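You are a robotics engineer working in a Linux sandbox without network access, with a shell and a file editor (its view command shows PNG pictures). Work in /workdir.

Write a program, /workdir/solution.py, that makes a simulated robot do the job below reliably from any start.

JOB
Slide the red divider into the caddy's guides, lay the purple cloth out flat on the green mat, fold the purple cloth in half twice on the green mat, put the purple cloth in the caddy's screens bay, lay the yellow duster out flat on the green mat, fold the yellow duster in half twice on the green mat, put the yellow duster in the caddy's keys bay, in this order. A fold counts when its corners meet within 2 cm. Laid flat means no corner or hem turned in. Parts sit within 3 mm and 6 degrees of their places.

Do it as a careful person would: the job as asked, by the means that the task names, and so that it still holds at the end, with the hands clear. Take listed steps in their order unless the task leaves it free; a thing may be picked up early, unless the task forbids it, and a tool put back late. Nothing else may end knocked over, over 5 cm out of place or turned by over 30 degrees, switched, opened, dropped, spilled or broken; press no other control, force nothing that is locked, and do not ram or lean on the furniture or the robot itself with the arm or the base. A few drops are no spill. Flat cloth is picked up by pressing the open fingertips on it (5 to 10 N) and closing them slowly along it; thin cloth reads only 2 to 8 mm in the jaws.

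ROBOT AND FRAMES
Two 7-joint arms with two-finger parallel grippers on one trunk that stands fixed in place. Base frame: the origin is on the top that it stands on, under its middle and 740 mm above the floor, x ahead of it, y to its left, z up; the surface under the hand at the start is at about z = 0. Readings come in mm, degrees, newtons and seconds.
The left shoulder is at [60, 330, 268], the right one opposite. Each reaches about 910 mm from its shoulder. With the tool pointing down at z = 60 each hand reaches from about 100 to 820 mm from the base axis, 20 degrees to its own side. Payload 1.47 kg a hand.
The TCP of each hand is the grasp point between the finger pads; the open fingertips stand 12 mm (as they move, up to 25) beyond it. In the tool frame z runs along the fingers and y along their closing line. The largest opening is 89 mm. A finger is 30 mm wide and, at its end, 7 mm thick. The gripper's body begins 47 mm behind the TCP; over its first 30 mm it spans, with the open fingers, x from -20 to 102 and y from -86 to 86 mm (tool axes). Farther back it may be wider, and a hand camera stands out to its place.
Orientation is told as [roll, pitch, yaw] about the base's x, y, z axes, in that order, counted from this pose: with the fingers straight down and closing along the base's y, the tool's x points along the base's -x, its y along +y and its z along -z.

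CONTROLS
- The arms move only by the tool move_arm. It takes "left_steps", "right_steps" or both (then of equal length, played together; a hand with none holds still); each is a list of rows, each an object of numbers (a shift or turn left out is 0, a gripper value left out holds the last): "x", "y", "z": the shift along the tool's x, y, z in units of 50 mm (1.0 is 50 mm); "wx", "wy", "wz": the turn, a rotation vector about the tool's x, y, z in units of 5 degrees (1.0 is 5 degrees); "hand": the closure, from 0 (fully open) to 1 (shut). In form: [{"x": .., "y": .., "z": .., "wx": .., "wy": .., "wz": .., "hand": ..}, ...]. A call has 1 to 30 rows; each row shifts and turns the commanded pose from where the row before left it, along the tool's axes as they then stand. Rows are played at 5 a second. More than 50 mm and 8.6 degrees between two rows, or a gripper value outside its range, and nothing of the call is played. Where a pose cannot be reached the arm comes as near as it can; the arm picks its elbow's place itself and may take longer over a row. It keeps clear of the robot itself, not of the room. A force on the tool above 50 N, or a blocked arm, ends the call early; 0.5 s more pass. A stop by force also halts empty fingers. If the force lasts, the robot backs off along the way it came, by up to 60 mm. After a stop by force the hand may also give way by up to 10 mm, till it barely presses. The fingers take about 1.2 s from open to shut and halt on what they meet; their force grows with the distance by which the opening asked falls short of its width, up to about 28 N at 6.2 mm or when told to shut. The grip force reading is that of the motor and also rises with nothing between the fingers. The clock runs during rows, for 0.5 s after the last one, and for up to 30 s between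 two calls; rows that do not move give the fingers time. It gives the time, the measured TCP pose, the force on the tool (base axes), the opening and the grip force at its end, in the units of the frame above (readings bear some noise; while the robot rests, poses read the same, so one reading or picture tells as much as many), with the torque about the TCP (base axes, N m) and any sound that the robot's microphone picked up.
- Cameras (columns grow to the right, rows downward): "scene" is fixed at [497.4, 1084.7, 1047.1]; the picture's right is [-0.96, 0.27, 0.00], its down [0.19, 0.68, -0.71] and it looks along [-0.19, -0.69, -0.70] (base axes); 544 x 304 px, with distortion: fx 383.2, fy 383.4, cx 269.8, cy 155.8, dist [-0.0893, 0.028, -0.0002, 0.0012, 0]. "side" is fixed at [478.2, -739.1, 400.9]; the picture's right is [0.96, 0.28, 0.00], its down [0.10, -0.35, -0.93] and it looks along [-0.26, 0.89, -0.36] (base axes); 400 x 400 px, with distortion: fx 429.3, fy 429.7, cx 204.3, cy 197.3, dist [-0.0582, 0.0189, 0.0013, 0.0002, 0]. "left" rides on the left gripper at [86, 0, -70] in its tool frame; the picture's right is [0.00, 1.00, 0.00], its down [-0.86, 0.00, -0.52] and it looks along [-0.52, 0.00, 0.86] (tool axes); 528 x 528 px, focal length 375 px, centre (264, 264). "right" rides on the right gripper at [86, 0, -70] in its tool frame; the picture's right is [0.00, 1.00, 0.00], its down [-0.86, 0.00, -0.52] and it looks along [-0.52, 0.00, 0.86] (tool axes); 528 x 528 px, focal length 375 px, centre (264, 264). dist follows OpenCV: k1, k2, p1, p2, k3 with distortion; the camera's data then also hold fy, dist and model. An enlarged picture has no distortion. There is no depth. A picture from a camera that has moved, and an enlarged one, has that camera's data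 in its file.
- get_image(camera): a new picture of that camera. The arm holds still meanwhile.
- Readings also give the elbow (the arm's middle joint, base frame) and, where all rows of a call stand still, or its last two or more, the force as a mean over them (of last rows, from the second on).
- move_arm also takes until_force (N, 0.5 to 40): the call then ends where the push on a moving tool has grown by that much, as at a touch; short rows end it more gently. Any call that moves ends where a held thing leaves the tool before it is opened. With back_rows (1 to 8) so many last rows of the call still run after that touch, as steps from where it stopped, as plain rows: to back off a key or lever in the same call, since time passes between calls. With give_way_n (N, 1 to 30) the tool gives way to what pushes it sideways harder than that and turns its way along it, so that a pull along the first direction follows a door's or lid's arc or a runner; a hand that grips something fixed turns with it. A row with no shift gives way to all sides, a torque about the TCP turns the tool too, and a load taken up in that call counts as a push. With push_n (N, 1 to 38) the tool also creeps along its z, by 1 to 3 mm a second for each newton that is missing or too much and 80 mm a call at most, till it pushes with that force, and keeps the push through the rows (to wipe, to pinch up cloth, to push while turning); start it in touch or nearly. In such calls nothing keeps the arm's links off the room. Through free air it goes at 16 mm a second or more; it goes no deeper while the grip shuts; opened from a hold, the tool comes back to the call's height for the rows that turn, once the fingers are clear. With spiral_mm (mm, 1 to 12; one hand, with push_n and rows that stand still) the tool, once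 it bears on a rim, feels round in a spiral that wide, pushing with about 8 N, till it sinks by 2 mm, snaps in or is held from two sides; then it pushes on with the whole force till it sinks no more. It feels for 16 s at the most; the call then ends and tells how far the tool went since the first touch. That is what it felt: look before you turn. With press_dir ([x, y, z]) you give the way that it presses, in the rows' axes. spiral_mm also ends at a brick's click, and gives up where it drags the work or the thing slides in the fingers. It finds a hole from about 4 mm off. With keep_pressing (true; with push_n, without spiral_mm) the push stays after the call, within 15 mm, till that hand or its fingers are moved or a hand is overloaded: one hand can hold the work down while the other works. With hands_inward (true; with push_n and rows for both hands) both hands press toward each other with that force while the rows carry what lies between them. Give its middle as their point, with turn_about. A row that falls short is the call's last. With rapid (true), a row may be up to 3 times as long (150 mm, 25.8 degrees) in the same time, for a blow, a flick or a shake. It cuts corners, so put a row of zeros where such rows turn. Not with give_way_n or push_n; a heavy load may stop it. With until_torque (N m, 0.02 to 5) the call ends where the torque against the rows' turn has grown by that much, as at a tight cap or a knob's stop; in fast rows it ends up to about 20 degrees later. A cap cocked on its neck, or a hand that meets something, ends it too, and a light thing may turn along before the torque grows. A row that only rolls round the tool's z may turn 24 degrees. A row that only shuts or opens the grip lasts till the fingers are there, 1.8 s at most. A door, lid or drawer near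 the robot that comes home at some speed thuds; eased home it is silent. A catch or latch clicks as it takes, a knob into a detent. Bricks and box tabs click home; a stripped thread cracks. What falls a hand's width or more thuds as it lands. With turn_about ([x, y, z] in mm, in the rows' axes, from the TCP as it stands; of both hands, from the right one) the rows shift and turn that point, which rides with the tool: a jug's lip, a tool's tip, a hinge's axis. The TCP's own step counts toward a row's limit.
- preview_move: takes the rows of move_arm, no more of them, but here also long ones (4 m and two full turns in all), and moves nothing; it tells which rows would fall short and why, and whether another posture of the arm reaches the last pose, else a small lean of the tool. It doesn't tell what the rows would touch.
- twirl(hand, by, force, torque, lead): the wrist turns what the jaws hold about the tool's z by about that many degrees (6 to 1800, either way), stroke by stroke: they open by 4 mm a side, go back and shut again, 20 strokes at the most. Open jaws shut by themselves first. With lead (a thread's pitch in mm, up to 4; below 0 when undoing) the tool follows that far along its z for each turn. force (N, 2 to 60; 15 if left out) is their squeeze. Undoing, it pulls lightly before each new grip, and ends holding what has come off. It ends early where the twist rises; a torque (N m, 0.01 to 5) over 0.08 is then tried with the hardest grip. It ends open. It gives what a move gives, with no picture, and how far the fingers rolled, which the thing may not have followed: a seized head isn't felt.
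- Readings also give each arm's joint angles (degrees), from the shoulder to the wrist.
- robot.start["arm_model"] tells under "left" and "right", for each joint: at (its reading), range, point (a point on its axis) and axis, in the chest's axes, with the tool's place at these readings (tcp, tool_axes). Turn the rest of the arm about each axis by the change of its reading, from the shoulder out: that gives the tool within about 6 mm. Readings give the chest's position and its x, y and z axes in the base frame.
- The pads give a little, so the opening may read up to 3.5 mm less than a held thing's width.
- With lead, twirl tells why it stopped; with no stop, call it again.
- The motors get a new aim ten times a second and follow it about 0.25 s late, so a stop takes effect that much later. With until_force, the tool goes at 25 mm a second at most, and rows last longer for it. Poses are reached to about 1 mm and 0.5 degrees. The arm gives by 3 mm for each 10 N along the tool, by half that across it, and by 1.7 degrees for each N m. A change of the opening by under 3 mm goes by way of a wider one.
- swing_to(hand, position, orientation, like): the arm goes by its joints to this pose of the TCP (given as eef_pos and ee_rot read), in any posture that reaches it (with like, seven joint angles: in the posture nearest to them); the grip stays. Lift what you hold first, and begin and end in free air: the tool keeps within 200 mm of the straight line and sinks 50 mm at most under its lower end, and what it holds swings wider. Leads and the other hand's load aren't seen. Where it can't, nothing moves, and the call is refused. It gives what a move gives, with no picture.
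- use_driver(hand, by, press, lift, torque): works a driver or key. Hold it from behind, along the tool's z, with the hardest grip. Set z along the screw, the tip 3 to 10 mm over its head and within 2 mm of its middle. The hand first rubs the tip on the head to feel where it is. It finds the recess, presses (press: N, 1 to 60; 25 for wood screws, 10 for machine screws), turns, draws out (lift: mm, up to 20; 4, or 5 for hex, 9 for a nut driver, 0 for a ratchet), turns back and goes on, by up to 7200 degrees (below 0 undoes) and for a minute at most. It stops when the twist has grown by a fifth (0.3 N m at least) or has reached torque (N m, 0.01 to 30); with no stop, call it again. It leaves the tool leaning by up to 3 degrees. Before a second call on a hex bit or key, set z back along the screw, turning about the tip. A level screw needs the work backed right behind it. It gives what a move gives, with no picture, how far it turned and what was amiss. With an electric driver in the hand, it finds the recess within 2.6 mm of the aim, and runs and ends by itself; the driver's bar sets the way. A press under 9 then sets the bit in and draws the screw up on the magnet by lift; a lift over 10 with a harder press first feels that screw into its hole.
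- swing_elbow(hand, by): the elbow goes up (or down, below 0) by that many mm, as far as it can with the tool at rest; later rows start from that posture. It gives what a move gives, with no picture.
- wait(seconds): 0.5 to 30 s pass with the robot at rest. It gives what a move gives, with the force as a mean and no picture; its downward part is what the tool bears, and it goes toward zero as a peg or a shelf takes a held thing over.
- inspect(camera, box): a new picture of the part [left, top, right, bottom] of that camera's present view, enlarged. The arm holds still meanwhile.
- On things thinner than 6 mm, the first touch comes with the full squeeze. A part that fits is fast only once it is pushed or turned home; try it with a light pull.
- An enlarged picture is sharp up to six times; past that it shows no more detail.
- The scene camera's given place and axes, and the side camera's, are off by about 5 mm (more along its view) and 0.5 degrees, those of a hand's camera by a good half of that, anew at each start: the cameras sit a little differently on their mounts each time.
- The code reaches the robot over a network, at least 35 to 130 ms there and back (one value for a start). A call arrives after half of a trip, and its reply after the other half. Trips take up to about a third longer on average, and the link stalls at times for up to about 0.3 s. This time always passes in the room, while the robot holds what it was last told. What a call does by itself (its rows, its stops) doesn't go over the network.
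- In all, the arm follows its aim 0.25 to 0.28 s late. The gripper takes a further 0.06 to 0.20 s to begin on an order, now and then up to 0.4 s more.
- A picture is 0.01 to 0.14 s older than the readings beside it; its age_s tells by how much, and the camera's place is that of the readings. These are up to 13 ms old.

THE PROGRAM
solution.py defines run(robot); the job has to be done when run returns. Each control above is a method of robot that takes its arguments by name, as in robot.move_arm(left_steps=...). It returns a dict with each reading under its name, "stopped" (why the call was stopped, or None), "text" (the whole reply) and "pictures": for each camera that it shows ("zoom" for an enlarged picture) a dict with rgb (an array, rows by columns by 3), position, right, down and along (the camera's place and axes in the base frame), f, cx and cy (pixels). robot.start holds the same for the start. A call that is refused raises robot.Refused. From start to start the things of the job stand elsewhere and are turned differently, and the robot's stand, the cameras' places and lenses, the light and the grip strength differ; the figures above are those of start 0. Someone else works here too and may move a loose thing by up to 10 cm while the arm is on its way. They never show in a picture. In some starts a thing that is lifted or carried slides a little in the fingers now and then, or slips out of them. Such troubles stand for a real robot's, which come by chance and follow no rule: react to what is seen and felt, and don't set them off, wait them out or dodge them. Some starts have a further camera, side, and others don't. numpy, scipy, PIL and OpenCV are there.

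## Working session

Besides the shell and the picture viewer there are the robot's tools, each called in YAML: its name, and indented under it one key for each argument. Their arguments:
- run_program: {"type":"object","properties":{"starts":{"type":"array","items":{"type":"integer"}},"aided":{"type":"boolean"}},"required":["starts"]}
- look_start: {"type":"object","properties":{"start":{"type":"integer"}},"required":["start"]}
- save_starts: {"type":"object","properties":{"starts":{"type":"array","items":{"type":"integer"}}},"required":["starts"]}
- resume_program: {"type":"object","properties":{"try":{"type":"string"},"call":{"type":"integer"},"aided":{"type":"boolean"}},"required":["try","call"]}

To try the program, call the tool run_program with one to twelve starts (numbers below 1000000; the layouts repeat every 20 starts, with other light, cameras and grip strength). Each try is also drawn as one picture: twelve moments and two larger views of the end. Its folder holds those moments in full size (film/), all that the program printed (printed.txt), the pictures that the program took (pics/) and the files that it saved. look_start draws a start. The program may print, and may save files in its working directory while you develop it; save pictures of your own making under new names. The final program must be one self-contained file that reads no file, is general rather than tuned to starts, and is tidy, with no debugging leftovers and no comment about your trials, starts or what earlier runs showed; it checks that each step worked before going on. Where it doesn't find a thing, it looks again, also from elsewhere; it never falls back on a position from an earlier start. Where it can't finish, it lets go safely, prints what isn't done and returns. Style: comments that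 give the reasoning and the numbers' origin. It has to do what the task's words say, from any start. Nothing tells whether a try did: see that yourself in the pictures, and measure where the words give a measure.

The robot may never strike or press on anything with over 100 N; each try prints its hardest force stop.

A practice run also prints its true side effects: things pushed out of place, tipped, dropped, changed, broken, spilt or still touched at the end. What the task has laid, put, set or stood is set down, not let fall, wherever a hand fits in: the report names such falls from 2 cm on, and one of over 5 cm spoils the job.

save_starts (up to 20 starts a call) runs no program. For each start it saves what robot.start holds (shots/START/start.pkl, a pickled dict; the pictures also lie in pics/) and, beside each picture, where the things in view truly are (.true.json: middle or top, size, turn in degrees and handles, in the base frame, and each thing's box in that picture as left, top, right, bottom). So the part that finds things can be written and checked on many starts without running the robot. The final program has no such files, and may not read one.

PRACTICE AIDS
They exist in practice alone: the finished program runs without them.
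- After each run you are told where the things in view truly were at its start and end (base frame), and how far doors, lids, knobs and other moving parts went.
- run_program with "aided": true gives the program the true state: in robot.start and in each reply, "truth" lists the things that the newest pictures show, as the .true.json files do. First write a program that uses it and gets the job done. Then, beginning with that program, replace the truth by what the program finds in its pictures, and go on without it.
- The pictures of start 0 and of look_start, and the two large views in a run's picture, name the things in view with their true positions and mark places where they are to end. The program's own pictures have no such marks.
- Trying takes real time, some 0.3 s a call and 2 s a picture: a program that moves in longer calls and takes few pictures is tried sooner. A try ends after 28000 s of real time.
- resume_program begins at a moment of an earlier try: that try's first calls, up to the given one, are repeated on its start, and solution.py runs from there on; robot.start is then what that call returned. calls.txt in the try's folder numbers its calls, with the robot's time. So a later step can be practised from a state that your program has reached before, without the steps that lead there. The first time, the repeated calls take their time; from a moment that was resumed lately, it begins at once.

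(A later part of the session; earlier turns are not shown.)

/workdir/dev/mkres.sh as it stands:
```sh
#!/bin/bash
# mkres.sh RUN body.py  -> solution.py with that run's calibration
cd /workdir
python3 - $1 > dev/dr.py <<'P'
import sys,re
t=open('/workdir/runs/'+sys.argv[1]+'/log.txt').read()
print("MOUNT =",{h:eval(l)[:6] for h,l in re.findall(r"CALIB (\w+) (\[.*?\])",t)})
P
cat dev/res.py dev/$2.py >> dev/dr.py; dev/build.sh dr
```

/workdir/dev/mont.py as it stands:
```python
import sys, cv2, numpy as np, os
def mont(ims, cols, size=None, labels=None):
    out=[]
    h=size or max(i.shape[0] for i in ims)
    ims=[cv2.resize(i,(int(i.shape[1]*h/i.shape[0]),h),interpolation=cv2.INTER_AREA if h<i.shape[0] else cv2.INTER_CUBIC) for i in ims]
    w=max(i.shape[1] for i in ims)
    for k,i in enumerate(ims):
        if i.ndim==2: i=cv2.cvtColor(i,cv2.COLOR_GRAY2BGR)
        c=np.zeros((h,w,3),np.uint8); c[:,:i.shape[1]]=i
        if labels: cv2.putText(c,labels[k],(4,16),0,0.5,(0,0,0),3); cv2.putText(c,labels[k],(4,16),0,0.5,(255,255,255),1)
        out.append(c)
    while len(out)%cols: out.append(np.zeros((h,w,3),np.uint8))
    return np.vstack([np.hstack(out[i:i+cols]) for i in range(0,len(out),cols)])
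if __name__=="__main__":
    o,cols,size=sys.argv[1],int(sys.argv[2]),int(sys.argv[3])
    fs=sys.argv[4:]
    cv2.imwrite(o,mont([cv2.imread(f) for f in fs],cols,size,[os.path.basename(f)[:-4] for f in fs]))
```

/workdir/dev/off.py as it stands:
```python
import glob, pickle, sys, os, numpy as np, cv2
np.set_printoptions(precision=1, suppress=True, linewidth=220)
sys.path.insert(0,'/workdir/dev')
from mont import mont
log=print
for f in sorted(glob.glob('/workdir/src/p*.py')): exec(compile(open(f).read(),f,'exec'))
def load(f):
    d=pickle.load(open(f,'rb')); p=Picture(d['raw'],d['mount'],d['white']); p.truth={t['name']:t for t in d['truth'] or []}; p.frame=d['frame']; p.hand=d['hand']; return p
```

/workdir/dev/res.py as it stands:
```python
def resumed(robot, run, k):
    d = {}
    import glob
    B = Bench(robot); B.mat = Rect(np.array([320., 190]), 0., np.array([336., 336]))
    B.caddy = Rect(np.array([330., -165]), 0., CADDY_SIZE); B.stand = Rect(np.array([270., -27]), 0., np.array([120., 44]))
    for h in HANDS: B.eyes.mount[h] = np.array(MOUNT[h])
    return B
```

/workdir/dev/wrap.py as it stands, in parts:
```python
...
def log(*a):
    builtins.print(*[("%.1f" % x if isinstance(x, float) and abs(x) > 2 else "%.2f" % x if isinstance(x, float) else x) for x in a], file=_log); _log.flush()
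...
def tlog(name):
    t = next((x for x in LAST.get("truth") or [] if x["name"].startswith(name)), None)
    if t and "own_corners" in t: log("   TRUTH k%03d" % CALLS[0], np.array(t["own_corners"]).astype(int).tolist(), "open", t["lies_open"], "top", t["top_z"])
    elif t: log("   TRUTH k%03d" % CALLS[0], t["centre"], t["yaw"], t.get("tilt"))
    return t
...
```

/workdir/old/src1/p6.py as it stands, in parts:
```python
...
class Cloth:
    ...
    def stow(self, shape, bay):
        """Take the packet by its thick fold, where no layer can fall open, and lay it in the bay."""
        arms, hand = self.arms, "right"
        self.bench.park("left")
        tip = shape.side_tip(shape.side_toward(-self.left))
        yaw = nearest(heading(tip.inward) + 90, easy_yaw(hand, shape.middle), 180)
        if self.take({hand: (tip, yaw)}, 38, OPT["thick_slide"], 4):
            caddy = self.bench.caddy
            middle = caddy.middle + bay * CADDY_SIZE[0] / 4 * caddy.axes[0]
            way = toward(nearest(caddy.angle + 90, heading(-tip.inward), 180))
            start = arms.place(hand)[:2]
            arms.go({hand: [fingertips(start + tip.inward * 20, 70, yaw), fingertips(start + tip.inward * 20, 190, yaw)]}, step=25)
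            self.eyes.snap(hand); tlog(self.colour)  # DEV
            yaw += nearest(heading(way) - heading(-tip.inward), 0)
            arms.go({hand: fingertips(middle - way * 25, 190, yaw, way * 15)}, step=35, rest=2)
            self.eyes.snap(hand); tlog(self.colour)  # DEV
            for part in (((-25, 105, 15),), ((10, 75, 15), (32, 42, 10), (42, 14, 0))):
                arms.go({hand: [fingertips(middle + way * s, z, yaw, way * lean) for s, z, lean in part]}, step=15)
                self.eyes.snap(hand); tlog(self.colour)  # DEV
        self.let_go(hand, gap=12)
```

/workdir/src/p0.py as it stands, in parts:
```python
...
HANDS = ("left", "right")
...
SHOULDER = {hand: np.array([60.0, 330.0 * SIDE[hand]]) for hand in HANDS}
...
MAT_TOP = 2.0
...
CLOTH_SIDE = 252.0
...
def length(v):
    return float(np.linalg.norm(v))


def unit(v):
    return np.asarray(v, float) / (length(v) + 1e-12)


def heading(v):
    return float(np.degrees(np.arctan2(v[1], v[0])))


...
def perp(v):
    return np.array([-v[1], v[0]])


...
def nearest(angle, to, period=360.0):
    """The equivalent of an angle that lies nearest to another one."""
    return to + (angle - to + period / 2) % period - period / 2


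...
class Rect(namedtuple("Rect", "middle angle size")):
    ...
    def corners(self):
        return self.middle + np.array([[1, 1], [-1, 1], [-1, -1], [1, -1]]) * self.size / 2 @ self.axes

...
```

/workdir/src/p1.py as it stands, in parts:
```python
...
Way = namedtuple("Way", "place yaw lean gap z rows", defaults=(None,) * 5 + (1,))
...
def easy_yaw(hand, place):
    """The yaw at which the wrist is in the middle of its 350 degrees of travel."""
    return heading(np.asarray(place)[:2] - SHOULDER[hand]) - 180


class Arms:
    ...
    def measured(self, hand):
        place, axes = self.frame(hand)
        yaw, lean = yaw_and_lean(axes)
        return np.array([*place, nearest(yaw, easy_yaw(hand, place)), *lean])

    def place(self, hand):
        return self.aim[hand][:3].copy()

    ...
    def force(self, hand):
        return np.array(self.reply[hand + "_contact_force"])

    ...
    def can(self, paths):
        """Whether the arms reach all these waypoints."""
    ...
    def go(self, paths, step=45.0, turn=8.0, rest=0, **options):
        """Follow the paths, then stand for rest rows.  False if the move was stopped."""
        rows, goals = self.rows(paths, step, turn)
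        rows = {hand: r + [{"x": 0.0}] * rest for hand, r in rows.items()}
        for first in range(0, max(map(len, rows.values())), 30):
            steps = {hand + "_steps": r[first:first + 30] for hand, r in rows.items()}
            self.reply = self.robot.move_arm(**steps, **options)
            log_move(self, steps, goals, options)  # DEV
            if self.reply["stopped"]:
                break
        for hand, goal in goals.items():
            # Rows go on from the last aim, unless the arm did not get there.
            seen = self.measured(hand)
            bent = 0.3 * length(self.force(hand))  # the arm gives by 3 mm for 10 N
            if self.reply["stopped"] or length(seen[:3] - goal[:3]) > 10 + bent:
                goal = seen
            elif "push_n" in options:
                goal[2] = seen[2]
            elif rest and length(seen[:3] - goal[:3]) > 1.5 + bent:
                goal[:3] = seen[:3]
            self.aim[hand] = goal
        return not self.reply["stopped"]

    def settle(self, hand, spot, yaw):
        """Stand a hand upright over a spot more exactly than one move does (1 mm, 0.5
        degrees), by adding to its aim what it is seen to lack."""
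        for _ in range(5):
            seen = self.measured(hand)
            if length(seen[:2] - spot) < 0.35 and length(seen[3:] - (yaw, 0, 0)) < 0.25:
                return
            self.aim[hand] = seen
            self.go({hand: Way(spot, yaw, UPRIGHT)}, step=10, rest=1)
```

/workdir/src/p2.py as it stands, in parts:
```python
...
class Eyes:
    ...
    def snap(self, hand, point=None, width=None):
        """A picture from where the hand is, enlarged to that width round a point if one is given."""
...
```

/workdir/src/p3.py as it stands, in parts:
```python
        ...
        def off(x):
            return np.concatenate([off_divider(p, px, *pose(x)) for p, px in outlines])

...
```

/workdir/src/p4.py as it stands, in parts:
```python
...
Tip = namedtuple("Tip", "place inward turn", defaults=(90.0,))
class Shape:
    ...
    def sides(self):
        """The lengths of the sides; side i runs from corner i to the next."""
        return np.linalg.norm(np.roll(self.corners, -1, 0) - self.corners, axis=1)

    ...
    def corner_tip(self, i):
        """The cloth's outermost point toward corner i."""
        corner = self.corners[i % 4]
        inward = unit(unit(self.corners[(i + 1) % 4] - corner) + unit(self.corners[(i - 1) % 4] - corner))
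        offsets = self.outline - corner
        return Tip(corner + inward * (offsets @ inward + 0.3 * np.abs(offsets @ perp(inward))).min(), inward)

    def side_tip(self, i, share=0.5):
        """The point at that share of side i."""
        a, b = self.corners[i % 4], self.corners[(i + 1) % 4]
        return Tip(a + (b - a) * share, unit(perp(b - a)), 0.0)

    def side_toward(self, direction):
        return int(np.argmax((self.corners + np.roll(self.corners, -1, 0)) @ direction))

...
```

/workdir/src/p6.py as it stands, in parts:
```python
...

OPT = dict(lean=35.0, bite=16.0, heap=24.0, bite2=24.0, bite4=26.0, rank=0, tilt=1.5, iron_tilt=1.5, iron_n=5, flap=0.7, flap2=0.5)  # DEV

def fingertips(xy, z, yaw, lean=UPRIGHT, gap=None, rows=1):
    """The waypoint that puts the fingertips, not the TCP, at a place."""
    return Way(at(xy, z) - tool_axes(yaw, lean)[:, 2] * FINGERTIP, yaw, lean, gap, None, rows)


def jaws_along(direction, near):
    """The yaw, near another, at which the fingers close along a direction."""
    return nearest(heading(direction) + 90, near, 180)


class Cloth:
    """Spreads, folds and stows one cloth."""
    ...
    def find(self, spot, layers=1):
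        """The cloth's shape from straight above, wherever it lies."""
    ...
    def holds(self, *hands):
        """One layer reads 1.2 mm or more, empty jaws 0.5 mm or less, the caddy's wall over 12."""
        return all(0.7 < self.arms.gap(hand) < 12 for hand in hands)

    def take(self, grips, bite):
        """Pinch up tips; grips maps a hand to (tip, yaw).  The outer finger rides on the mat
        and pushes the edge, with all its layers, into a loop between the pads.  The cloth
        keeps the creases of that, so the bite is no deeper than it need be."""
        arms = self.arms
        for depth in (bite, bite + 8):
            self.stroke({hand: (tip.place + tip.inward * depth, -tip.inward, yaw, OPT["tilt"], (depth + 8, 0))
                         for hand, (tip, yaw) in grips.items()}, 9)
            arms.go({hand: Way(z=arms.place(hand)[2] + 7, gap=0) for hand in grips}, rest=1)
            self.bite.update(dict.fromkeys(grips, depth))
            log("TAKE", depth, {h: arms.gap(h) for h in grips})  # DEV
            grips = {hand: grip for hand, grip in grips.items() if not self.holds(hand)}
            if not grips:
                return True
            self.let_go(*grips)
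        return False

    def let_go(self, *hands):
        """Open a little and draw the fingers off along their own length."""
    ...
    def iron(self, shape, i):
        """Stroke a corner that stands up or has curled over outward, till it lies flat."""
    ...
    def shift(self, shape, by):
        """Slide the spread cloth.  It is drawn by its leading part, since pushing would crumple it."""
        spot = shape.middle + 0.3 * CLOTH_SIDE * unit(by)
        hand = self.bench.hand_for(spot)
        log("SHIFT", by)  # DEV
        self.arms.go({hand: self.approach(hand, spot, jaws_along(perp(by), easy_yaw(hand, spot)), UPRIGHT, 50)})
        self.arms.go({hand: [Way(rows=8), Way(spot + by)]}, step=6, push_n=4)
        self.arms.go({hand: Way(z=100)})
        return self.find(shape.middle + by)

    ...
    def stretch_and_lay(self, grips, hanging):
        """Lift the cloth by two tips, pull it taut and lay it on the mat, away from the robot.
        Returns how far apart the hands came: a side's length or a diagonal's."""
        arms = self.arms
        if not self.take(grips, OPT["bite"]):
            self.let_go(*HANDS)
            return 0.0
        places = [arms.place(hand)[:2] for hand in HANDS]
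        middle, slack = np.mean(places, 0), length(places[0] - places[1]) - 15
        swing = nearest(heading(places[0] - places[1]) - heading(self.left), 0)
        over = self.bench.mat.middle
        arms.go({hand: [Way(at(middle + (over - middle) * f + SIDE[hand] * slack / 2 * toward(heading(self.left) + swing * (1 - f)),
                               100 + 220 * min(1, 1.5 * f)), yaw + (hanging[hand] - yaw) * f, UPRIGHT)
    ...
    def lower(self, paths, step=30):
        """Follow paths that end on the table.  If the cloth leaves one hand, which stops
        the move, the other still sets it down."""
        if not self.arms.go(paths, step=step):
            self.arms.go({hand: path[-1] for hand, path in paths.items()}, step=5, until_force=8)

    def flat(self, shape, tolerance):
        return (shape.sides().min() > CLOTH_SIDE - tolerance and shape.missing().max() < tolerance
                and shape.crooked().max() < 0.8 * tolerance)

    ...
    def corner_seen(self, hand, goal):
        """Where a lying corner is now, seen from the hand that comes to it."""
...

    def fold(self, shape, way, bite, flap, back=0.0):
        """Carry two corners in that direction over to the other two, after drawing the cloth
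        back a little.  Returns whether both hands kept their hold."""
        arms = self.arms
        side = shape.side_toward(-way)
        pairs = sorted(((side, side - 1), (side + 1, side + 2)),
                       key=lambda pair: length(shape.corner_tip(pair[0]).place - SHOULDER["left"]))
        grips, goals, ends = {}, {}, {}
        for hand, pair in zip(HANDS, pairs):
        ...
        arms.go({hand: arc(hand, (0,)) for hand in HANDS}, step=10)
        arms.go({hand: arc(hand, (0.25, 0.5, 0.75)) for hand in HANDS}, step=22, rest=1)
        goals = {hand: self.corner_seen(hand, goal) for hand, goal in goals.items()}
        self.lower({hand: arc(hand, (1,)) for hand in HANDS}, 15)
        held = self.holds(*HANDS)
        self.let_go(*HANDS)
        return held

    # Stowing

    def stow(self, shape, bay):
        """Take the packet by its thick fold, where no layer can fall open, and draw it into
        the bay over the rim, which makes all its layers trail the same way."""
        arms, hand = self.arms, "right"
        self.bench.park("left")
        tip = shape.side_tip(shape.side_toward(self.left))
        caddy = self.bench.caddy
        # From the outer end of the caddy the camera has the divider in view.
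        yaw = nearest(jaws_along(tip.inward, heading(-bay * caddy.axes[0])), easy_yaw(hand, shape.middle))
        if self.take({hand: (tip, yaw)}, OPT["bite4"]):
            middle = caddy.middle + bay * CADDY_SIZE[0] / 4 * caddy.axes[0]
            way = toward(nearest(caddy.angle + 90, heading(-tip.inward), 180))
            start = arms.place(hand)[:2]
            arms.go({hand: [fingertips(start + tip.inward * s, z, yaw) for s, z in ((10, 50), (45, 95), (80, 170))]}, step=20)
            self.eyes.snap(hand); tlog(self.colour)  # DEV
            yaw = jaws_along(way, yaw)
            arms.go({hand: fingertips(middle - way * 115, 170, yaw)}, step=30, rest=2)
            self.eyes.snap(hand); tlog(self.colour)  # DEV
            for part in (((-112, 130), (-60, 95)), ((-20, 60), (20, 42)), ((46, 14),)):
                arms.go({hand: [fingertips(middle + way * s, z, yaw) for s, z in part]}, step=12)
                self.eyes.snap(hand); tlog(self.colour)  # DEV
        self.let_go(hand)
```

View /workdir/tmp/m.png

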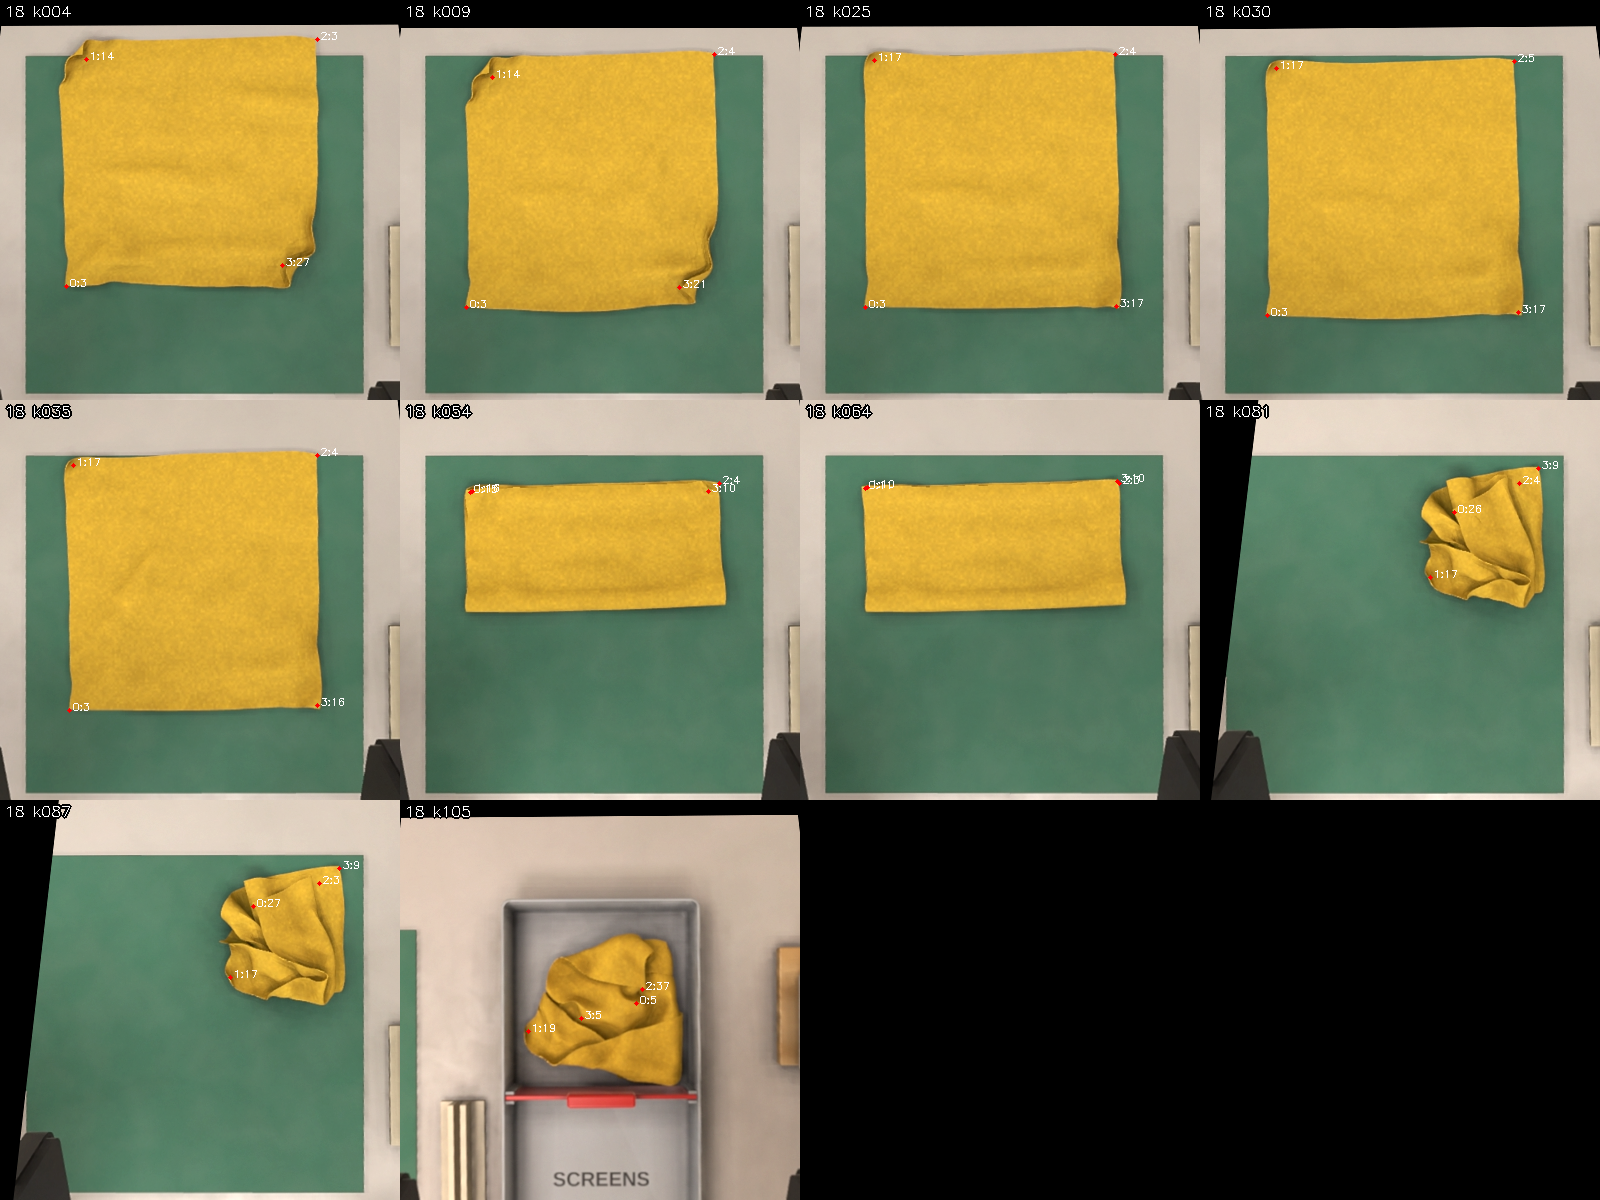

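```bash
cd /workdir && grep -E "mv#(5|6|7|10|11|12|13|26|27|36|37|38|39|6[5-9]|7[0-9]) " runs/019_start18/log.txt | cut -c1-330
```

```text
  mv#5 9 t=247.2 T=550 l [ 306.8  186.8   43.1 -172.9    0.4   -0.1] e[-1.   0.5  0.1] F[-0.4 -0.3  0. ] o50.0  
  mv#6 16 t=251.1 T=557 l [ 263.7  180.1   26.  -173.    -0.1   -0. ] e[  0.7  -0.7 -17. ] F[2.3 0.  3.9] o50.0 {'push_n': 4} 
  mv#7 2 t=252.3 T=558 l [ 261.8  180.5   99.3 -172.9    0.1    0. ] e[-1.9  0.4 -0.7] F[ 0.5  0.1 -0.7] o50.0  
  mv#10 12 t=257.8 T=563 l [ 447.9  280.3   40.1 -223.9   -0.6   -0.9] e[-1.3  0.  -2.9] F[ 0.2 -0.1  0.3] o4.8  
  mv#11 3 t=259.0 T=565 l [ 448.3  279.6   33.2 -223.9   -0.7   -0.9] e[ 0.4 -0.7  1.2] F[ 0.8 -1.2  0.5] o4.8  
  mv#12 18 t=263.2 T=580 l [ 465.5  296.9   25.  -223.7   -0.7   -0.7] e[ 0.1 -1.6 -7. ] F[ 0.4 -0.5  4.7] o55.0 {'push_n': 5} 
  mv#13 2 t=264.3 T=583 l [ 465.5  298.2   98.5 -223.7   -0.9   -1.1] e[ 0.1 -0.3 -1.5] F[ 0.6 -0.2 -0.3] o54.7  
  mv#26 9 t=297.2 T=650 l [ 288.3  184.    42.1 -173.4    0.1   -0.1] e[ 0.1 -0.1 -0.9] F[ 0.1 -0.4  0.4] o49.9  
  mv#27 13 t=300.4 T=655 l [ 265.1  179.8   26.  -173.5   -0.3    0.1] e[  2.2  -1.3 -17. ] F[ 3.3 -0.2  4.4] o49.9 {'push_n': 4} 
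  mv#36 15 t=317.4 T=672 l [ 236.4  307.2   44.1 -133.5   -1.     1. ] e[-1.1 -2.   1.1] F[-1.   0.4  0.3] o23.4 r [ 240.5   68.1   39.3 -224.4   -1.    -1.1] e[ 0.4 -0.1 -3.7] F[ 0.3  0.4 -0.2] o24.1  
  mv#37 3 t=319.4 T=675 l [ 237.9  307.7   34.7 -133.4   -0.9    0.9] e[1.5 0.5 2.7] F[-0.7  0.1  0. ] o23.4 r [ 239.8   67.3   32.8 -224.4   -1.    -1.1] e[-0.7 -0.8  0.8] F[ 0.1 -0.4  0.8] o24.1  
  mv#38 12 t=322.5 T=681 l [ 245.9  300.    27.5 -133.8   -1.     0.7] e[ 0.8  1.1 -4.5] F[-4.5  2.9 12.2] o0.0 r [ 248.4   76.4   27.9 -224.4   -1.    -1. ] e[-0.5 -0.3 -4.1] F[-2.9 -2.8 10. ] o1.6 {'push_n': 9} 
  mv#39 2 t=323.6 T=683 l [ 246.2  299.5   31.9 -133.8   -1.     0.7] e[ 1.1  0.6 -2.6] F[ 0.  -0.1 -0.3] o0.0 r [ 248.4   76.5   30.2 -224.4   -1.    -0.9] e[-0.5 -0.2 -4.7] F[ 0.1 -0.1  0.1] o1.6  
  mv#65 22 t=378.4 T=777 l [ 337.3  303.8  145.9 -305.3   -1.8    0.7] e[ -0.8  -6.7 102.9] F[-0.2  0.1  0. ] o32.4 r [ 442.   263.1  149.3 -215.1    0.9    0.8] e[-10.9 -52.9 106.3] F[ 0.4 -1.  -0.2] o31.5  
  mv#66 3 t=379.7 T=779 l [ 337.6  304.    32.7 -305.2   -1.8    0.6] e[0.3 0.2 0.7] F[-0.5  0.3 -0.8] o32.4 r [ 441.8  262.4   33.2 -215.     1.     0.8] e[-0.2 -0.7  1.2] F[-0.1 -0.8  1. ] o31.5  
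  mv#67 14 t=383.1 T=790 l [ 347.5  292.8   27.9 -305.6   -3.     0.8] e[-1.5 -0.1 -4.1] F[-10.4   5.1  10. ] o3.1 r [ 437.6  249.8   28.3 -215.3    1.5    0.3] e[ 6.6 -1.6 -3.7] F[9.1 2.9 7.4] o1.4 {'push_n': 9} 
  mv#68 2 t=384.1 T=794 l [ 346.1  291.4   30.4 -305.7   -2.5    0.9] e[-2.9 -1.5 -4.5] F[-7.2  0.9 -2.4] o2.3 r [ 435.7  247.8   30.1 -215.4    1.9    0.6] e[ 4.7 -3.6 -5.2] F[ 7.8 -0.9  1.1] o1.4  
  mv#73 2 t=385.6 T=800 l [ 347.2  293.    31.4 -306.4   -2.4    0.9] e[ 1.1  1.6 -3.6] F[-8.4  2.7 -1.6] o2.3 r [ 436.1  246.    31.3 -219.1    1.4   -0.1] e[ 0.4 -1.8 -3.7] F[ 7.7 -3.   1.6] o1.4  
  mv#74 12 t=386.4 T=803 l [ 348.7  288.    36.8 -307.7   -2.3    0.9] e[  1.  161.2 -52.2] F[-4.9  0.9  1.4] o2.3 r [ 435.2  237.7   42.2 -213.7    1.     0.4] e[-20.5 124.  -45.6] F[ 3.3 -1.4 -1.3] o1.4  
  mv#77 15 t=390.5 T=824 l [ 350.8   71.8   36.4 -383.3    0.6   -0.4] e[ 2.6 -0.1 -0.6] F[0.9 0.8 2.2] o2.0 r [ 464.3   68.9   34.8 -132.2   25.3  -23.7] e[-1.2  2.8  2.3] F[-1.5  0.2 -0.7] o1.4  
  mv#78 5 t=393.3 T=832 l [ 352.2   71.9  108.9 -383.3    0.6   -0.4] e[ 4.  -0.  -1.1] F[-0.7  0.1 -0.3] o13.9 r [ 482.    50.8  111.1 -132.4   25.2  -23.6] e[-2.4  2.3  1.1] F[-0.2 -0.3  0.6] o13.6  
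  mv#79 7 t=396.1 T=833 r [ 349.9 -138.3  261.2 -146.4   -0.6   -0.3] e[-0.1  1.7  1.2] F[ 0.8 -0.3  0.2] o13.6  
```

```bash
cd /workdir && python3 - <<'E'
s=open('src/p1.py').read()
old=s[s.index('        for hand, goal in goals.items():\n            # Rows go on'):s.index('    def settle')]
new='''        arrived = not self.reply["stopped"]
        for hand, goal in goals.items():
            # Rows go on from the last aim, unless the arm did not get there.
            seen = self.measured(hand)
            if "push_n" in options:
                goal[2] = seen[2]
            lack = length(seen[:3] - goal[:3]) - 0.3 * length(self.force(hand))  # it gives 3 mm for 10 N
            if self.reply["stopped"] or lack > 8:
                goal, arrived = seen, False
            elif rest and lack > 1.5:
                goal[:3] = seen[:3]
            self.aim[hand] = goal
        return arrived

'''
s=s.replace(old,new).replace("False if the move was stopped.","False if they were cut short.")
open('src/p1.py','w').write(s)
s=open('src/p6.py').read()
old=s[s.index('    def fold(self'):s.index('    # Stowing')]
new='''    def fold(self, shape, way, back=0.0):
        """Carry two corners in that direction over to the other two, after drawing the cloth
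        back a little.  Returns whether both hands kept their hold."""
        arms = self.arms
        side = shape.side_toward(-way)
        narrow = shape.sides()[side] < 0.75 * CLOTH_SIDE
        pairs = sorted(((side, side - 1), (side + 1, side + 2)),
                       key=lambda pair: length(shape.corner_tip(pair[0]).place - SHOULDER["left"]))
        grips, goals, outward, ends, aside = {}, {}, {}, {}, {}
        for hand, pair in zip(HANDS, pairs):
            tip, goal = map(shape.corner_tip, pair)
            inner = perp(way) * np.sign(tip.inward @ perp(way))
            outward[hand], aside[hand] = -goal.inward, 0
            if narrow:
                # So close together, the hands only fit back to back, each beside its corner.
                outward[hand], aside[hand] = way, 15 * inner
                tip = Tip(shape.corners[pair[0] % 4] + aside[hand], way)
            # The cameras go on the outer sides: there they see the corners and keep clear of each other.
            easy = easy_yaw(hand, goal.place)
            middle = nearest(heading(inner), easy)
            grips[hand] = tip, jaws_along(tip.inward, middle)
            ends[hand] = np.clip(jaws_along(outward[hand], middle), easy - 160, easy + 160)
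            goals[hand] = goal._replace(place=goal.place - back * way)
        if not self.take(grips, OPT["bite2"] if narrow else OPT["bite"], OPT["tilt2"] if narrow else OPT["tilt"]):
            self.let_go(*HANDS)
            return False
        starts = {hand: arms.place(hand)[:2] - back * way for hand in HANDS}

        def arc(hand, shares):
            yaw = grips[hand][1]
            end = goals[hand].place + aside[hand] - outward[hand] * (OPT["flap2"] if narrow else OPT["flap"]) * self.bite[hand]
            # Leaning ahead keeps the wrist off the arm's foot; leaning outward lays the corner flat.
            first, last = 10 * self.ahead * (back > 0), outward[hand] * lean[hand]
            return [fingertips(starts[hand] + (end - starts[hand]) * f,
                               MAT_TOP + np.interp(f, (0, 0.25, 0.5, 0.75, 1), (8, 62, 92, 62, 10 + 3 * narrow)),
                               yaw + (ends[hand] - yaw) * f,
                               first * max(0, 1 - 2 * f) + last * max(0, 2 * f - 1)) for f in shares]

        for lean in ({"left": a, "right": OPT["lean"]} for a in (OPT["lean"], 20, 10, 0)):
            if arms.can({hand: arc(hand, (0, 0.25, 0.5, 0.75, 1)) for hand in HANDS}):
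                break
        log("LEAN", lean)  # DEV
        arms.go({hand: arc(hand, (0,)) for hand in HANDS}, step=10)
        arms.go({hand: arc(hand, (0.25,)) for hand in HANDS}, step=22, rest=1)
        for h in HANDS: self.eyes.snap(h); tlog(self.colour)  # DEV
        arms.go({hand: arc(hand, (0.5, 0.75)) for hand in HANDS}, step=22, rest=1)
        goals = {hand: self.corner_seen(hand, goal) for hand, goal in goals.items()}
        self.lower({hand: arc(hand, (1,)) for hand in HANDS}, 15)
        held = self.holds(*HANDS)
        self.let_go(*HANDS)
        return held

'''
s=s.replace(old,new)
s=s.replace('def take(self, grips, bite):','def take(self, grips, bite, tilt=1.5):').replace('yaw, OPT["tilt"], (depth + 8, 0))','yaw, tilt, (depth + 8, 0))')
s=s.replace('tilt=1.5, iron_tilt','tilt=1.5, tilt2=2.5, tilt4=3.0, iron_tilt').replace('flap2=0.5','flap2=0.9')
s=s.replace('self.take({hand: (tip, yaw)}, OPT["bite4"])','self.take({hand: (tip, yaw)}, OPT["bite4"], OPT["tilt4"])')
s=s.replace('self.take(grips, OPT["bite"]):','self.take(grips, OPT["bite"], OPT["tilt"]):')
s=s.replace('''        self.arms.go({hand: [Way(rows=8), Way(spot + by)]}, step=6, push_n=4)''','''        # The fingertips grip it no better than the mat does, so it follows about half way.
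        self.arms.go({hand: [Way(rows=8), Way(spot + unit(by) * min(1.8 * length(by) + 10, 90))]}, step=6, push_n=4)''')
s=s.replace("spot = shape.middle + 0.3 * CLOTH_SIDE * unit(by)","spot = shape.middle + 0.2 * CLOTH_SIDE * unit(by)")
open('src/p6.py','w').write(s)
E
sed -n 189,193p runs/019_start18/calls.txt | cut -c1-100
cat > dev/d4.py <<'E'
def dev_run(robot):
    B = resumed(robot, 0, 0)
    C = Cloth(B, "yellow", "yellow")
    s = C.find(C.home + [50, 0], 2)
    C.fold(s, -C.left); log("FOLD2")
    s = C.find(C.home + [50, -60], 4)
    C.iron(s, s.side_toward(C.ahead))
    s = C.find(C.home + [50, -60], 4)
    C.stow(s, 1); log("STOWED")
    C.find(B.caddy.middle + [90, 0], 4)
E
dev/mkres.sh 013_start18 d4
```

```text
189 371.6 s move_arm
190 374.1 s move_arm
191 374.2 s inspect
192 378.4 s move_arm
193 379.7 s move_arm
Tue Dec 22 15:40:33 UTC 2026
```

resume_program:
  try: "019_start18"
  call: 191
  aided: true

```text
start 18: the program ran to its end; ended at 442 s after 37 calls; force stops 0; side effects: none; picture: runs/020_start18/film.png
truly, at the start (base frame, mm): red divider middle [259.0, -27.0, 34.0], turned 0.0 degrees; purple cloth middle [249.0, 497.0, 20.0], its own corners [[263.0, 506.0, 1.0], [242.0, 410.0, 1.0], [243.0, 420.0, 2.0], [193.0, 580.0, 1.0]], 21% lying open; green mat top [320.0, 190.0, 2.0], turned 90.0 degrees; caddy's screens bay top [240.0, -165.0, 4.0], turned -90.0 degrees; yellow duster middle [456.0, 494.0, 20.0], its own corners [[497.0, 484.0, 1.0], [463.0, 382.0, 1.0], [393.0, 466.0, 38.0], [493.0, 584.0, 1.0]], 28% lying open; caddy's keys bay top [420.0, -165.0, 4.0], turned -90.0 degrees; divider stand middle [259.0, -27.0, 11.0], turned 0.0 degrees; cleaning caddy middle [330.0, -165.0, 23.0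], turned -90.0 degrees
truly, at the end (base frame, mm): red divider middle [331.0, -165.0, 33.0], turned 90.0 degrees; purple cloth middle [249.0, 497.0, 20.0], its own corners [[263.0, 506.0, 1.0], [242.0, 410.0, 1.0], [243.0, 420.0, 2.0], [193.0, 580.0, 1.0]], 21% lying open; green mat top [320.0, 190.0, 2.0], turned 90.0 degrees; caddy's screens bay top [240.0, -165.0, 4.0], turned -90.0 degrees; yellow duster middle [401.0, 191.0, 4.0], its own corners [[457.0, 320.0, 10.0], [458.0, 318.0, 10.0], [462.0, 66.0, 3.0], [464.0, 68.0, 9.0]], 50% lying open; caddy's keys bay top [420.0, -165.0, 4.0], turned -90.0 degrees; cleaning caddy middle [330.0, -165.0, 23.0], turned -90.0 degrees; divider stand middle [259.0, -27.0, 11.0], turned 0.0 degrees; lead plug middle [260.0, -408.0, 7.0], turned 0.0 degrees; lead plug middle [296.0, -428.0, 7.0], turned 0.0 degrees; lead plug middle [188.0, -398.0, 7.0], turned 0.0 degrees; lead plug middle [224.0, -448.0, 7.0], turned 0.0 degrees
```

```bash
cd /workdir; grep -v "mv#" runs/020_start18/log.txt | cut -c1-200; cat > dev/kp.py <<'E'
exec(open('/workdir/dev/off.py').read())
# kp.py cols size run k1 k2 ... (or all)
d=sys.argv[3]; ks=sys.argv[4:] or [f[-8:-4] for f in sorted(glob.glob(d+'/k*.pkl'))]
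ims=[]
for k in ks:
    im=np.ascontiguousarray(pickle.load(open(f'{d}/{k}.pkl','rb'))['raw']['rgb'][:,:,::-1]); im=cv2.resize(im,(int(sys.argv[2]),)*2,interpolation=cv2.INTER_AREA)
    ims.append(cv2.convertScaleAbs(im,alpha=min(1.8,235/np.percentile(im,99))))
cv2.imwrite('/workdir/tmp/m.png',mont(ims,int(sys.argv[1]),None,ks))
E
python3 dev/kp.py 5 320 runs/020_start18
```

```text
   TRUTH k004 [[457, 320, 11], [458, 318, 10], [462, 66, 3], [464, 68, 10]] open 0.50 top 16.0
SHAPE k004 cover 0.51 corners [[331, 317], [338, 61], [464, 67], [458, 321]] sides [256.  126.3 254.5 126.9] missing [2.1 2.4 0.9 0.2] crooked [0.9 2.1 1.6 1.9]
TAKE 24.0 {'left': 0.0, 'right': 0.0}
TAKE 32.0 {'left': 0.1, 'right': 0.2}
FOLD2
   TRUTH k014 [[457, 320, 11], [458, 318, 10], [462, 66, 3], [464, 68, 10]] open 0.50 top 16.0
SHAPE k014 cover 0.50 corners [[332, 315], [338, 62], [464, 66], [458, 320]] sides [252.8 125.7 253.7 125.6] missing [1.6 2.7 1.8 0.5] crooked [0.9 1.6 1.6 3.1]
IRON 2 [464.   66.4] 40.0
   TRUTH k020 [[457, 320, 10], [458, 318, 10], [462, 66, 3], [464, 68, 9]] open 0.50 top 16.0
SHAPE k020 cover 0.50 corners [[332, 314], [338, 62], [464, 66], [457, 320]] sides [252.8 125.5 253.9 125.9] missing [1.7 2.7 1.9 0.3] crooked [1.  1.7 1.6 3.2]
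TAKE 26.0 {'right': 0.2}
TAKE 34.0 {'right': 0.0}
STOWED
   TRUTH k037 [[457, 320, 10], [458, 318, 10], [462, 66, 3], [464, 68, 9]] open 0.50 top 16.0
SHAPE k037 cover 0.50 corners [[332, 316], [339, 62], [464, 67], [458, 320]] sides [254.3 125.4 253.  126.1] missing [2.  2.2 1.3 0.1] crooked [0.6 2.3 1.3 1.8]
END real 226.6
```

View /workdir/tmp/m.png

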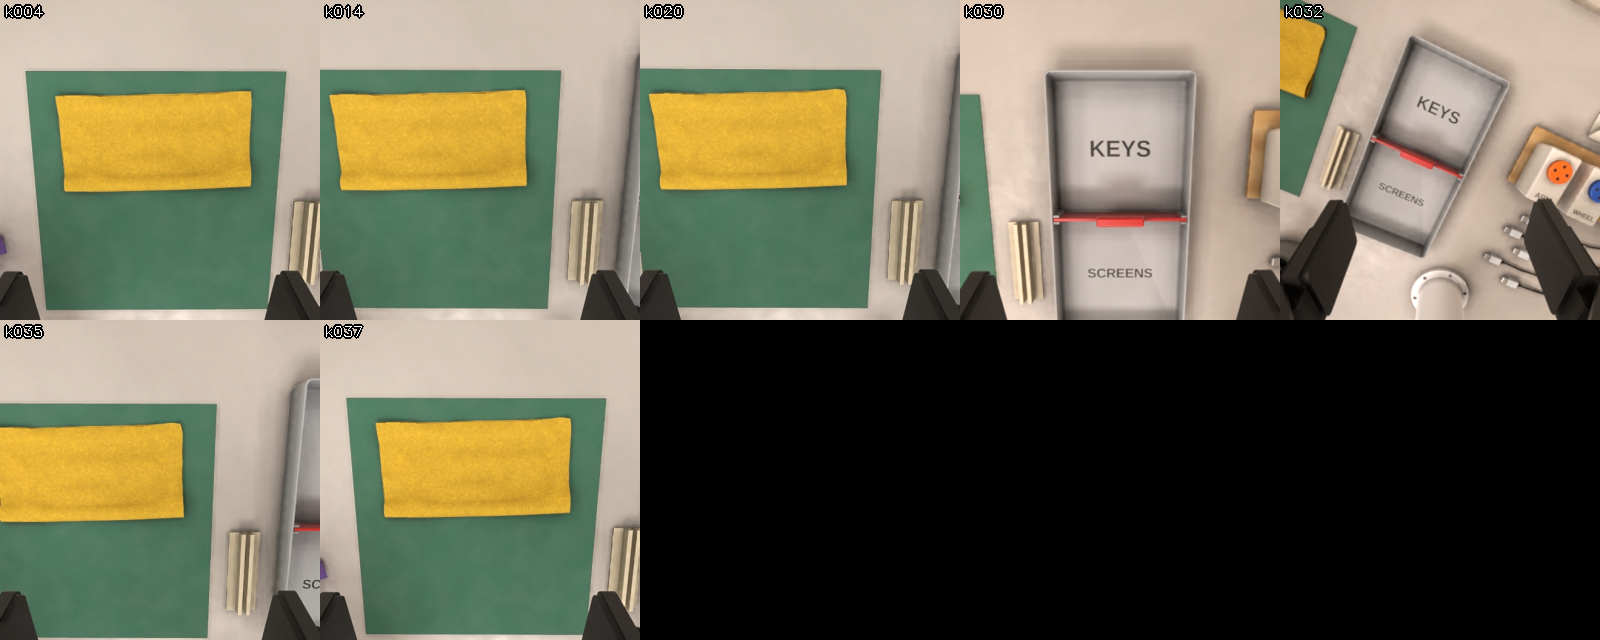

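```bash
cd /workdir && grep -E "mv#([5-9]|1[0-2]|2[1-8]) " runs/020_start18/log.txt | cut -c1-330
```

```text
  mv#5 28 t=381.1 T=180 l [ 345.   298.8  151.1 -344.3   -1.3    2.7] e[ -1.3 -11.  108.1] F[-0.4 -0.6 -0.4] o32.6 r [ 434.2  264.2  147.6 -176.5    0.1    2.3] e[ -8.9 -50.3 104.6] F[ 0.5 -0.5  0.2] o31.4  
  mv#6 2 t=382.8 T=182 l [ 345.   297.6  159.  -344.2   -1.5    2.6] e[ 0.  -1.2  0.9] F[-0.1  0.  -0.4] o0.0 r [ 433.2  263.5  154.1 -176.6    0.1    2.3] e[-1.  -0.7 -0.5] F[-0.7  0.6  0.5] o0.0  
  mv#7 5 t=384.4 T=183 l [ 344.1  298.4  173.4 -344.2   -1.4    2.5] e[  0.1  -2.5 -29.6] F[ 0.2 -0.1 -0.3] o12.2 r [ 434.5  263.4  162.2 -176.7   -0.1    1.8] e[  0.3  -2.6 -37.4] F[0.6 1.  0.9] o12.1  
  mv#8 7 t=386.0 T=184 l [ 345.1  301.9  154.  -352.3   -1.     2.8] e[ -1.2  -3.9 111. ] F[-0.1  1.2 -0.7] o40.1 r [ 434.6  263.3  161.8 -176.7   -0.     1.9] e[ -8.5 -47.2 118.8] F[-0.1  0.2  1. ] o40.3  
  mv#9 2 t=387.3 T=185 l [ 345.5  302.7  161.8 -352.3   -1.     2.8] e[0.4 0.8 0.8] F[0.3 1.  0.2] o0.1 r [ 434.5  262.5  169.  -177.2   -0.2    1.7] e[-0.1 -0.8  0.2] F[ 0.4 -0.6 -0.5] o0.2  
  mv#10 5 t=388.7 T=185 l [ 345.4  303.3  176.2 -352.3   -1.     2.8] e[  1.1  -0.8 -29.7] F[-0.9  0.3  0.8] o12.0 r [ 434.5  262.5  168.8 -177.2   -0.1    1.7] e[ -0.1  -2.3 -45. ] F[ 0.3  0.3 -1. ] o11.9  
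  mv#11 5 t=390.4 T=186 l [ 345.4  303.3  191.6 -352.3   -1.     2.8] e[  0.8  -2.2 -29.5] F[-0.2 -0.8 -1. ] o24.0 r [ 433.7  261.6  176.7 -177.2   -0.2    1.6] e[ -0.7  -2.2 -37.1] F[-0.1 -0.1  0.4] o23.9  
  mv#12 11 t=394.3 T=188 r [ 352.  -139.8  259.5 -146.7    0.1   -0.2] e[ 2.   0.2 -0.5] F[ 0.2 -0.2  0.1] o23.9  
  mv#21 10 t=415.4 T=208 l [ 349.   520.7  263.  -146.8    0.2   -0.3] e[-1.   0.7  3. ] F[-0.8  0.6  0. ] o88.8  
  mv#22 16 t=418.9 T=210 r [ 393.9  288.   141.  -176.     0.     2.6] e[ -0.8 -21.6  98. ] F[-0.6  0.2 -0.6] o33.9  
  mv#23 2 t=420.1 T=210 r [ 393.1  286.8  147.7 -176.     0.     2.6] e[-0.8 -1.2 -0.3] F[-0.6  1.4 -0.1] o0.2  
  mv#24 5 t=422.4 T=212 r [ 392.5  285.9  154.3 -176.     0.1    2.5] e[ -1.4  -4.1 -38.7] F[-0.1  0.5 -0.5] o12.0  
  mv#25 6 t=423.9 T=212 r [ 391.3  286.4  152.1 -176.     0.1    2.6] e[ -3.6 -19.2 109.1] F[ 0.3 -0.7  0.2] o42.1  
  mv#26 2 t=425.7 T=213 r [ 391.3  285.2  159.2 -176.     0.     2.5] e[ 0.  -1.2  0.1] F[0.6 0.  0. ] o0.0  
  mv#27 5 t=427.1 T=215 r [ 391.3  285.1  159.2 -176.     0.     2.6] e[ -0.1  -3.4 -44.9] F[-0.3 -0.6 -0.8] o11.7  
  mv#28 5 t=428.6 T=216 r [ 391.3  284.   173.5 -176.4   -0.1    2.2] e[ -0.   -3.1 -30.7] F[-0.6  0.  -0.5] o24.1  
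```

```bash
cd /workdir && python3 - <<'E'
s=open('src/p5.py').read()
s=s.replace('< 770','< 700')
open('src/p5.py','w').write(s)
s=open('src/p6.py').read()
s=s.replace('''first, last = 10 * self.ahead * (back > 0), outward''','''first, last = 10 * self.ahead * (not narrow), outward''')
s=s.replace('(8, 62, 92, 62, 10 + 3 * narrow)','(8 + 20 * narrow, 62, 92, 62, 10 + 3 * narrow)')
s=s.replace('''({"left": a, "right": OPT["lean"]} for a in (OPT["lean"], 20, 10, 0))''','''({"left": OPT["lean"], "right": a} for a in (OPT["lean"], 25, 18, 10, 0))''')
s=s.replace("shape.side_tip(shape.side_toward(self.left))","shape.side_tip(shape.side_toward(-self.left))")
open('src/p6.py','w').write(s)
E
cat > dev/d4.py <<'E'
def dev_run(robot):
    B = resumed(robot, 0, 0)
    C = Cloth(B, "yellow", "yellow")
    s = C.find(C.home + [50, 0], 2)
    ok = C.fold(s, C.left, 90); log("FOLD2")
    s = C.find(C.home + [50, -30], 4)
    if not ok: return
    C.iron(s, s.side_toward(C.left))
    s = C.find(C.home + [50, -30], 4)
    C.stow(s, 1); log("STOWED")
    C.find(B.caddy.middle + [90, 0], 4)
E
dev/mkres.sh 013_start18 d4
```

```text
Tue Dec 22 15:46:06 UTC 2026
```

resume_program:
  try: "019_start18"
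  call: 191
  aided: true

```text
start 18: the program ran to its end; ended at 400 s after 14 calls; force stops 0; side effects: none; picture: runs/021_start18/film.png
truly, at the start (base frame, mm): red divider middle [259.0, -27.0, 34.0], turned 0.0 degrees; purple cloth middle [249.0, 497.0, 20.0], its own corners [[263.0, 506.0, 1.0], [242.0, 410.0, 1.0], [243.0, 420.0, 2.0], [193.0, 580.0, 1.0]], 21% lying open; green mat top [320.0, 190.0, 2.0], turned 90.0 degrees; caddy's screens bay top [240.0, -165.0, 4.0], turned -90.0 degrees; yellow duster middle [456.0, 494.0, 20.0], its own corners [[497.0, 484.0, 1.0], [463.0, 382.0, 1.0], [393.0, 466.0, 38.0], [493.0, 584.0, 1.0]], 28% lying open; caddy's keys bay top [420.0, -165.0, 4.0], turned -90.0 degrees; divider stand middle [259.0, -27.0, 11.0], turned 0.0 degrees; cleaning caddy middle [330.0, -165.0, 23.0], turned -90.0 degrees
truly, at the end (base frame, mm): red divider middle [331.0, -165.0, 33.0], turned 90.0 degrees; purple cloth middle [249.0, 497.0, 20.0], its own corners [[263.0, 506.0, 1.0], [242.0, 410.0, 1.0], [243.0, 420.0, 2.0], [193.0, 580.0, 1.0]], 21% lying open; green mat top [320.0, 190.0, 2.0], turned 90.0 degrees; caddy's screens bay top [240.0, -165.0, 4.0], turned -90.0 degrees; yellow duster middle [401.0, 191.0, 4.0], its own corners [[457.0, 320.0, 11.0], [458.0, 318.0, 10.0], [462.0, 66.0, 3.0], [464.0, 68.0, 10.0]], 50% lying open; caddy's keys bay top [420.0, -165.0, 4.0], turned -90.0 degrees; cleaning caddy middle [330.0, -165.0, 23.0], turned -90.0 degrees; divider stand middle [259.0, -27.0, 11.0], turned 0.0 degrees; lead plug middle [260.0, -408.0, 7.0], turned 0.0 degrees; lead plug middle [296.0, -428.0, 7.0], turned 0.0 degrees; lead plug middle [188.0, -398.0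, 7.0], turned 0.0 degrees; lead plug middle [224.0, -448.0, 7.0], turned 0.0 degrees
```

```bash
cd /workdir; grep -v "mv#" runs/021_start18/log.txt | cut -c1-200; python3 dev/kp.py 5 320 runs/021_start18
```

```text
   TRUTH k004 [[457, 320, 11], [458, 318, 10], [462, 66, 3], [464, 68, 10]] open 0.50 top 16.0
SHAPE k004 cover 0.51 corners [[331, 317], [338, 61], [464, 67], [458, 322]] sides [256.  126.4 254.6 126.8] missing [1.8 2.5 0.9 0.3] crooked [0.9 2.1 1.5 1.8]
TAKE 24.0 {'left': 0.0, 'right': 0.0}
TAKE 32.0 {'left': 0.1, 'right': 0.0}
FOLD2
   TRUTH k014 [[457, 320, 11], [458, 318, 10], [462, 66, 3], [464, 68, 10]] open 0.50 top 16.0
SHAPE k014 cover 0.50 corners [[332, 315], [338, 63], [464, 67], [457, 321]] sides [253.  125.8 253.8 125.8] missing [1.8 2.5 1.7 0.5] crooked [1.  2.1 1.5 2.6]
END real 16.0
```

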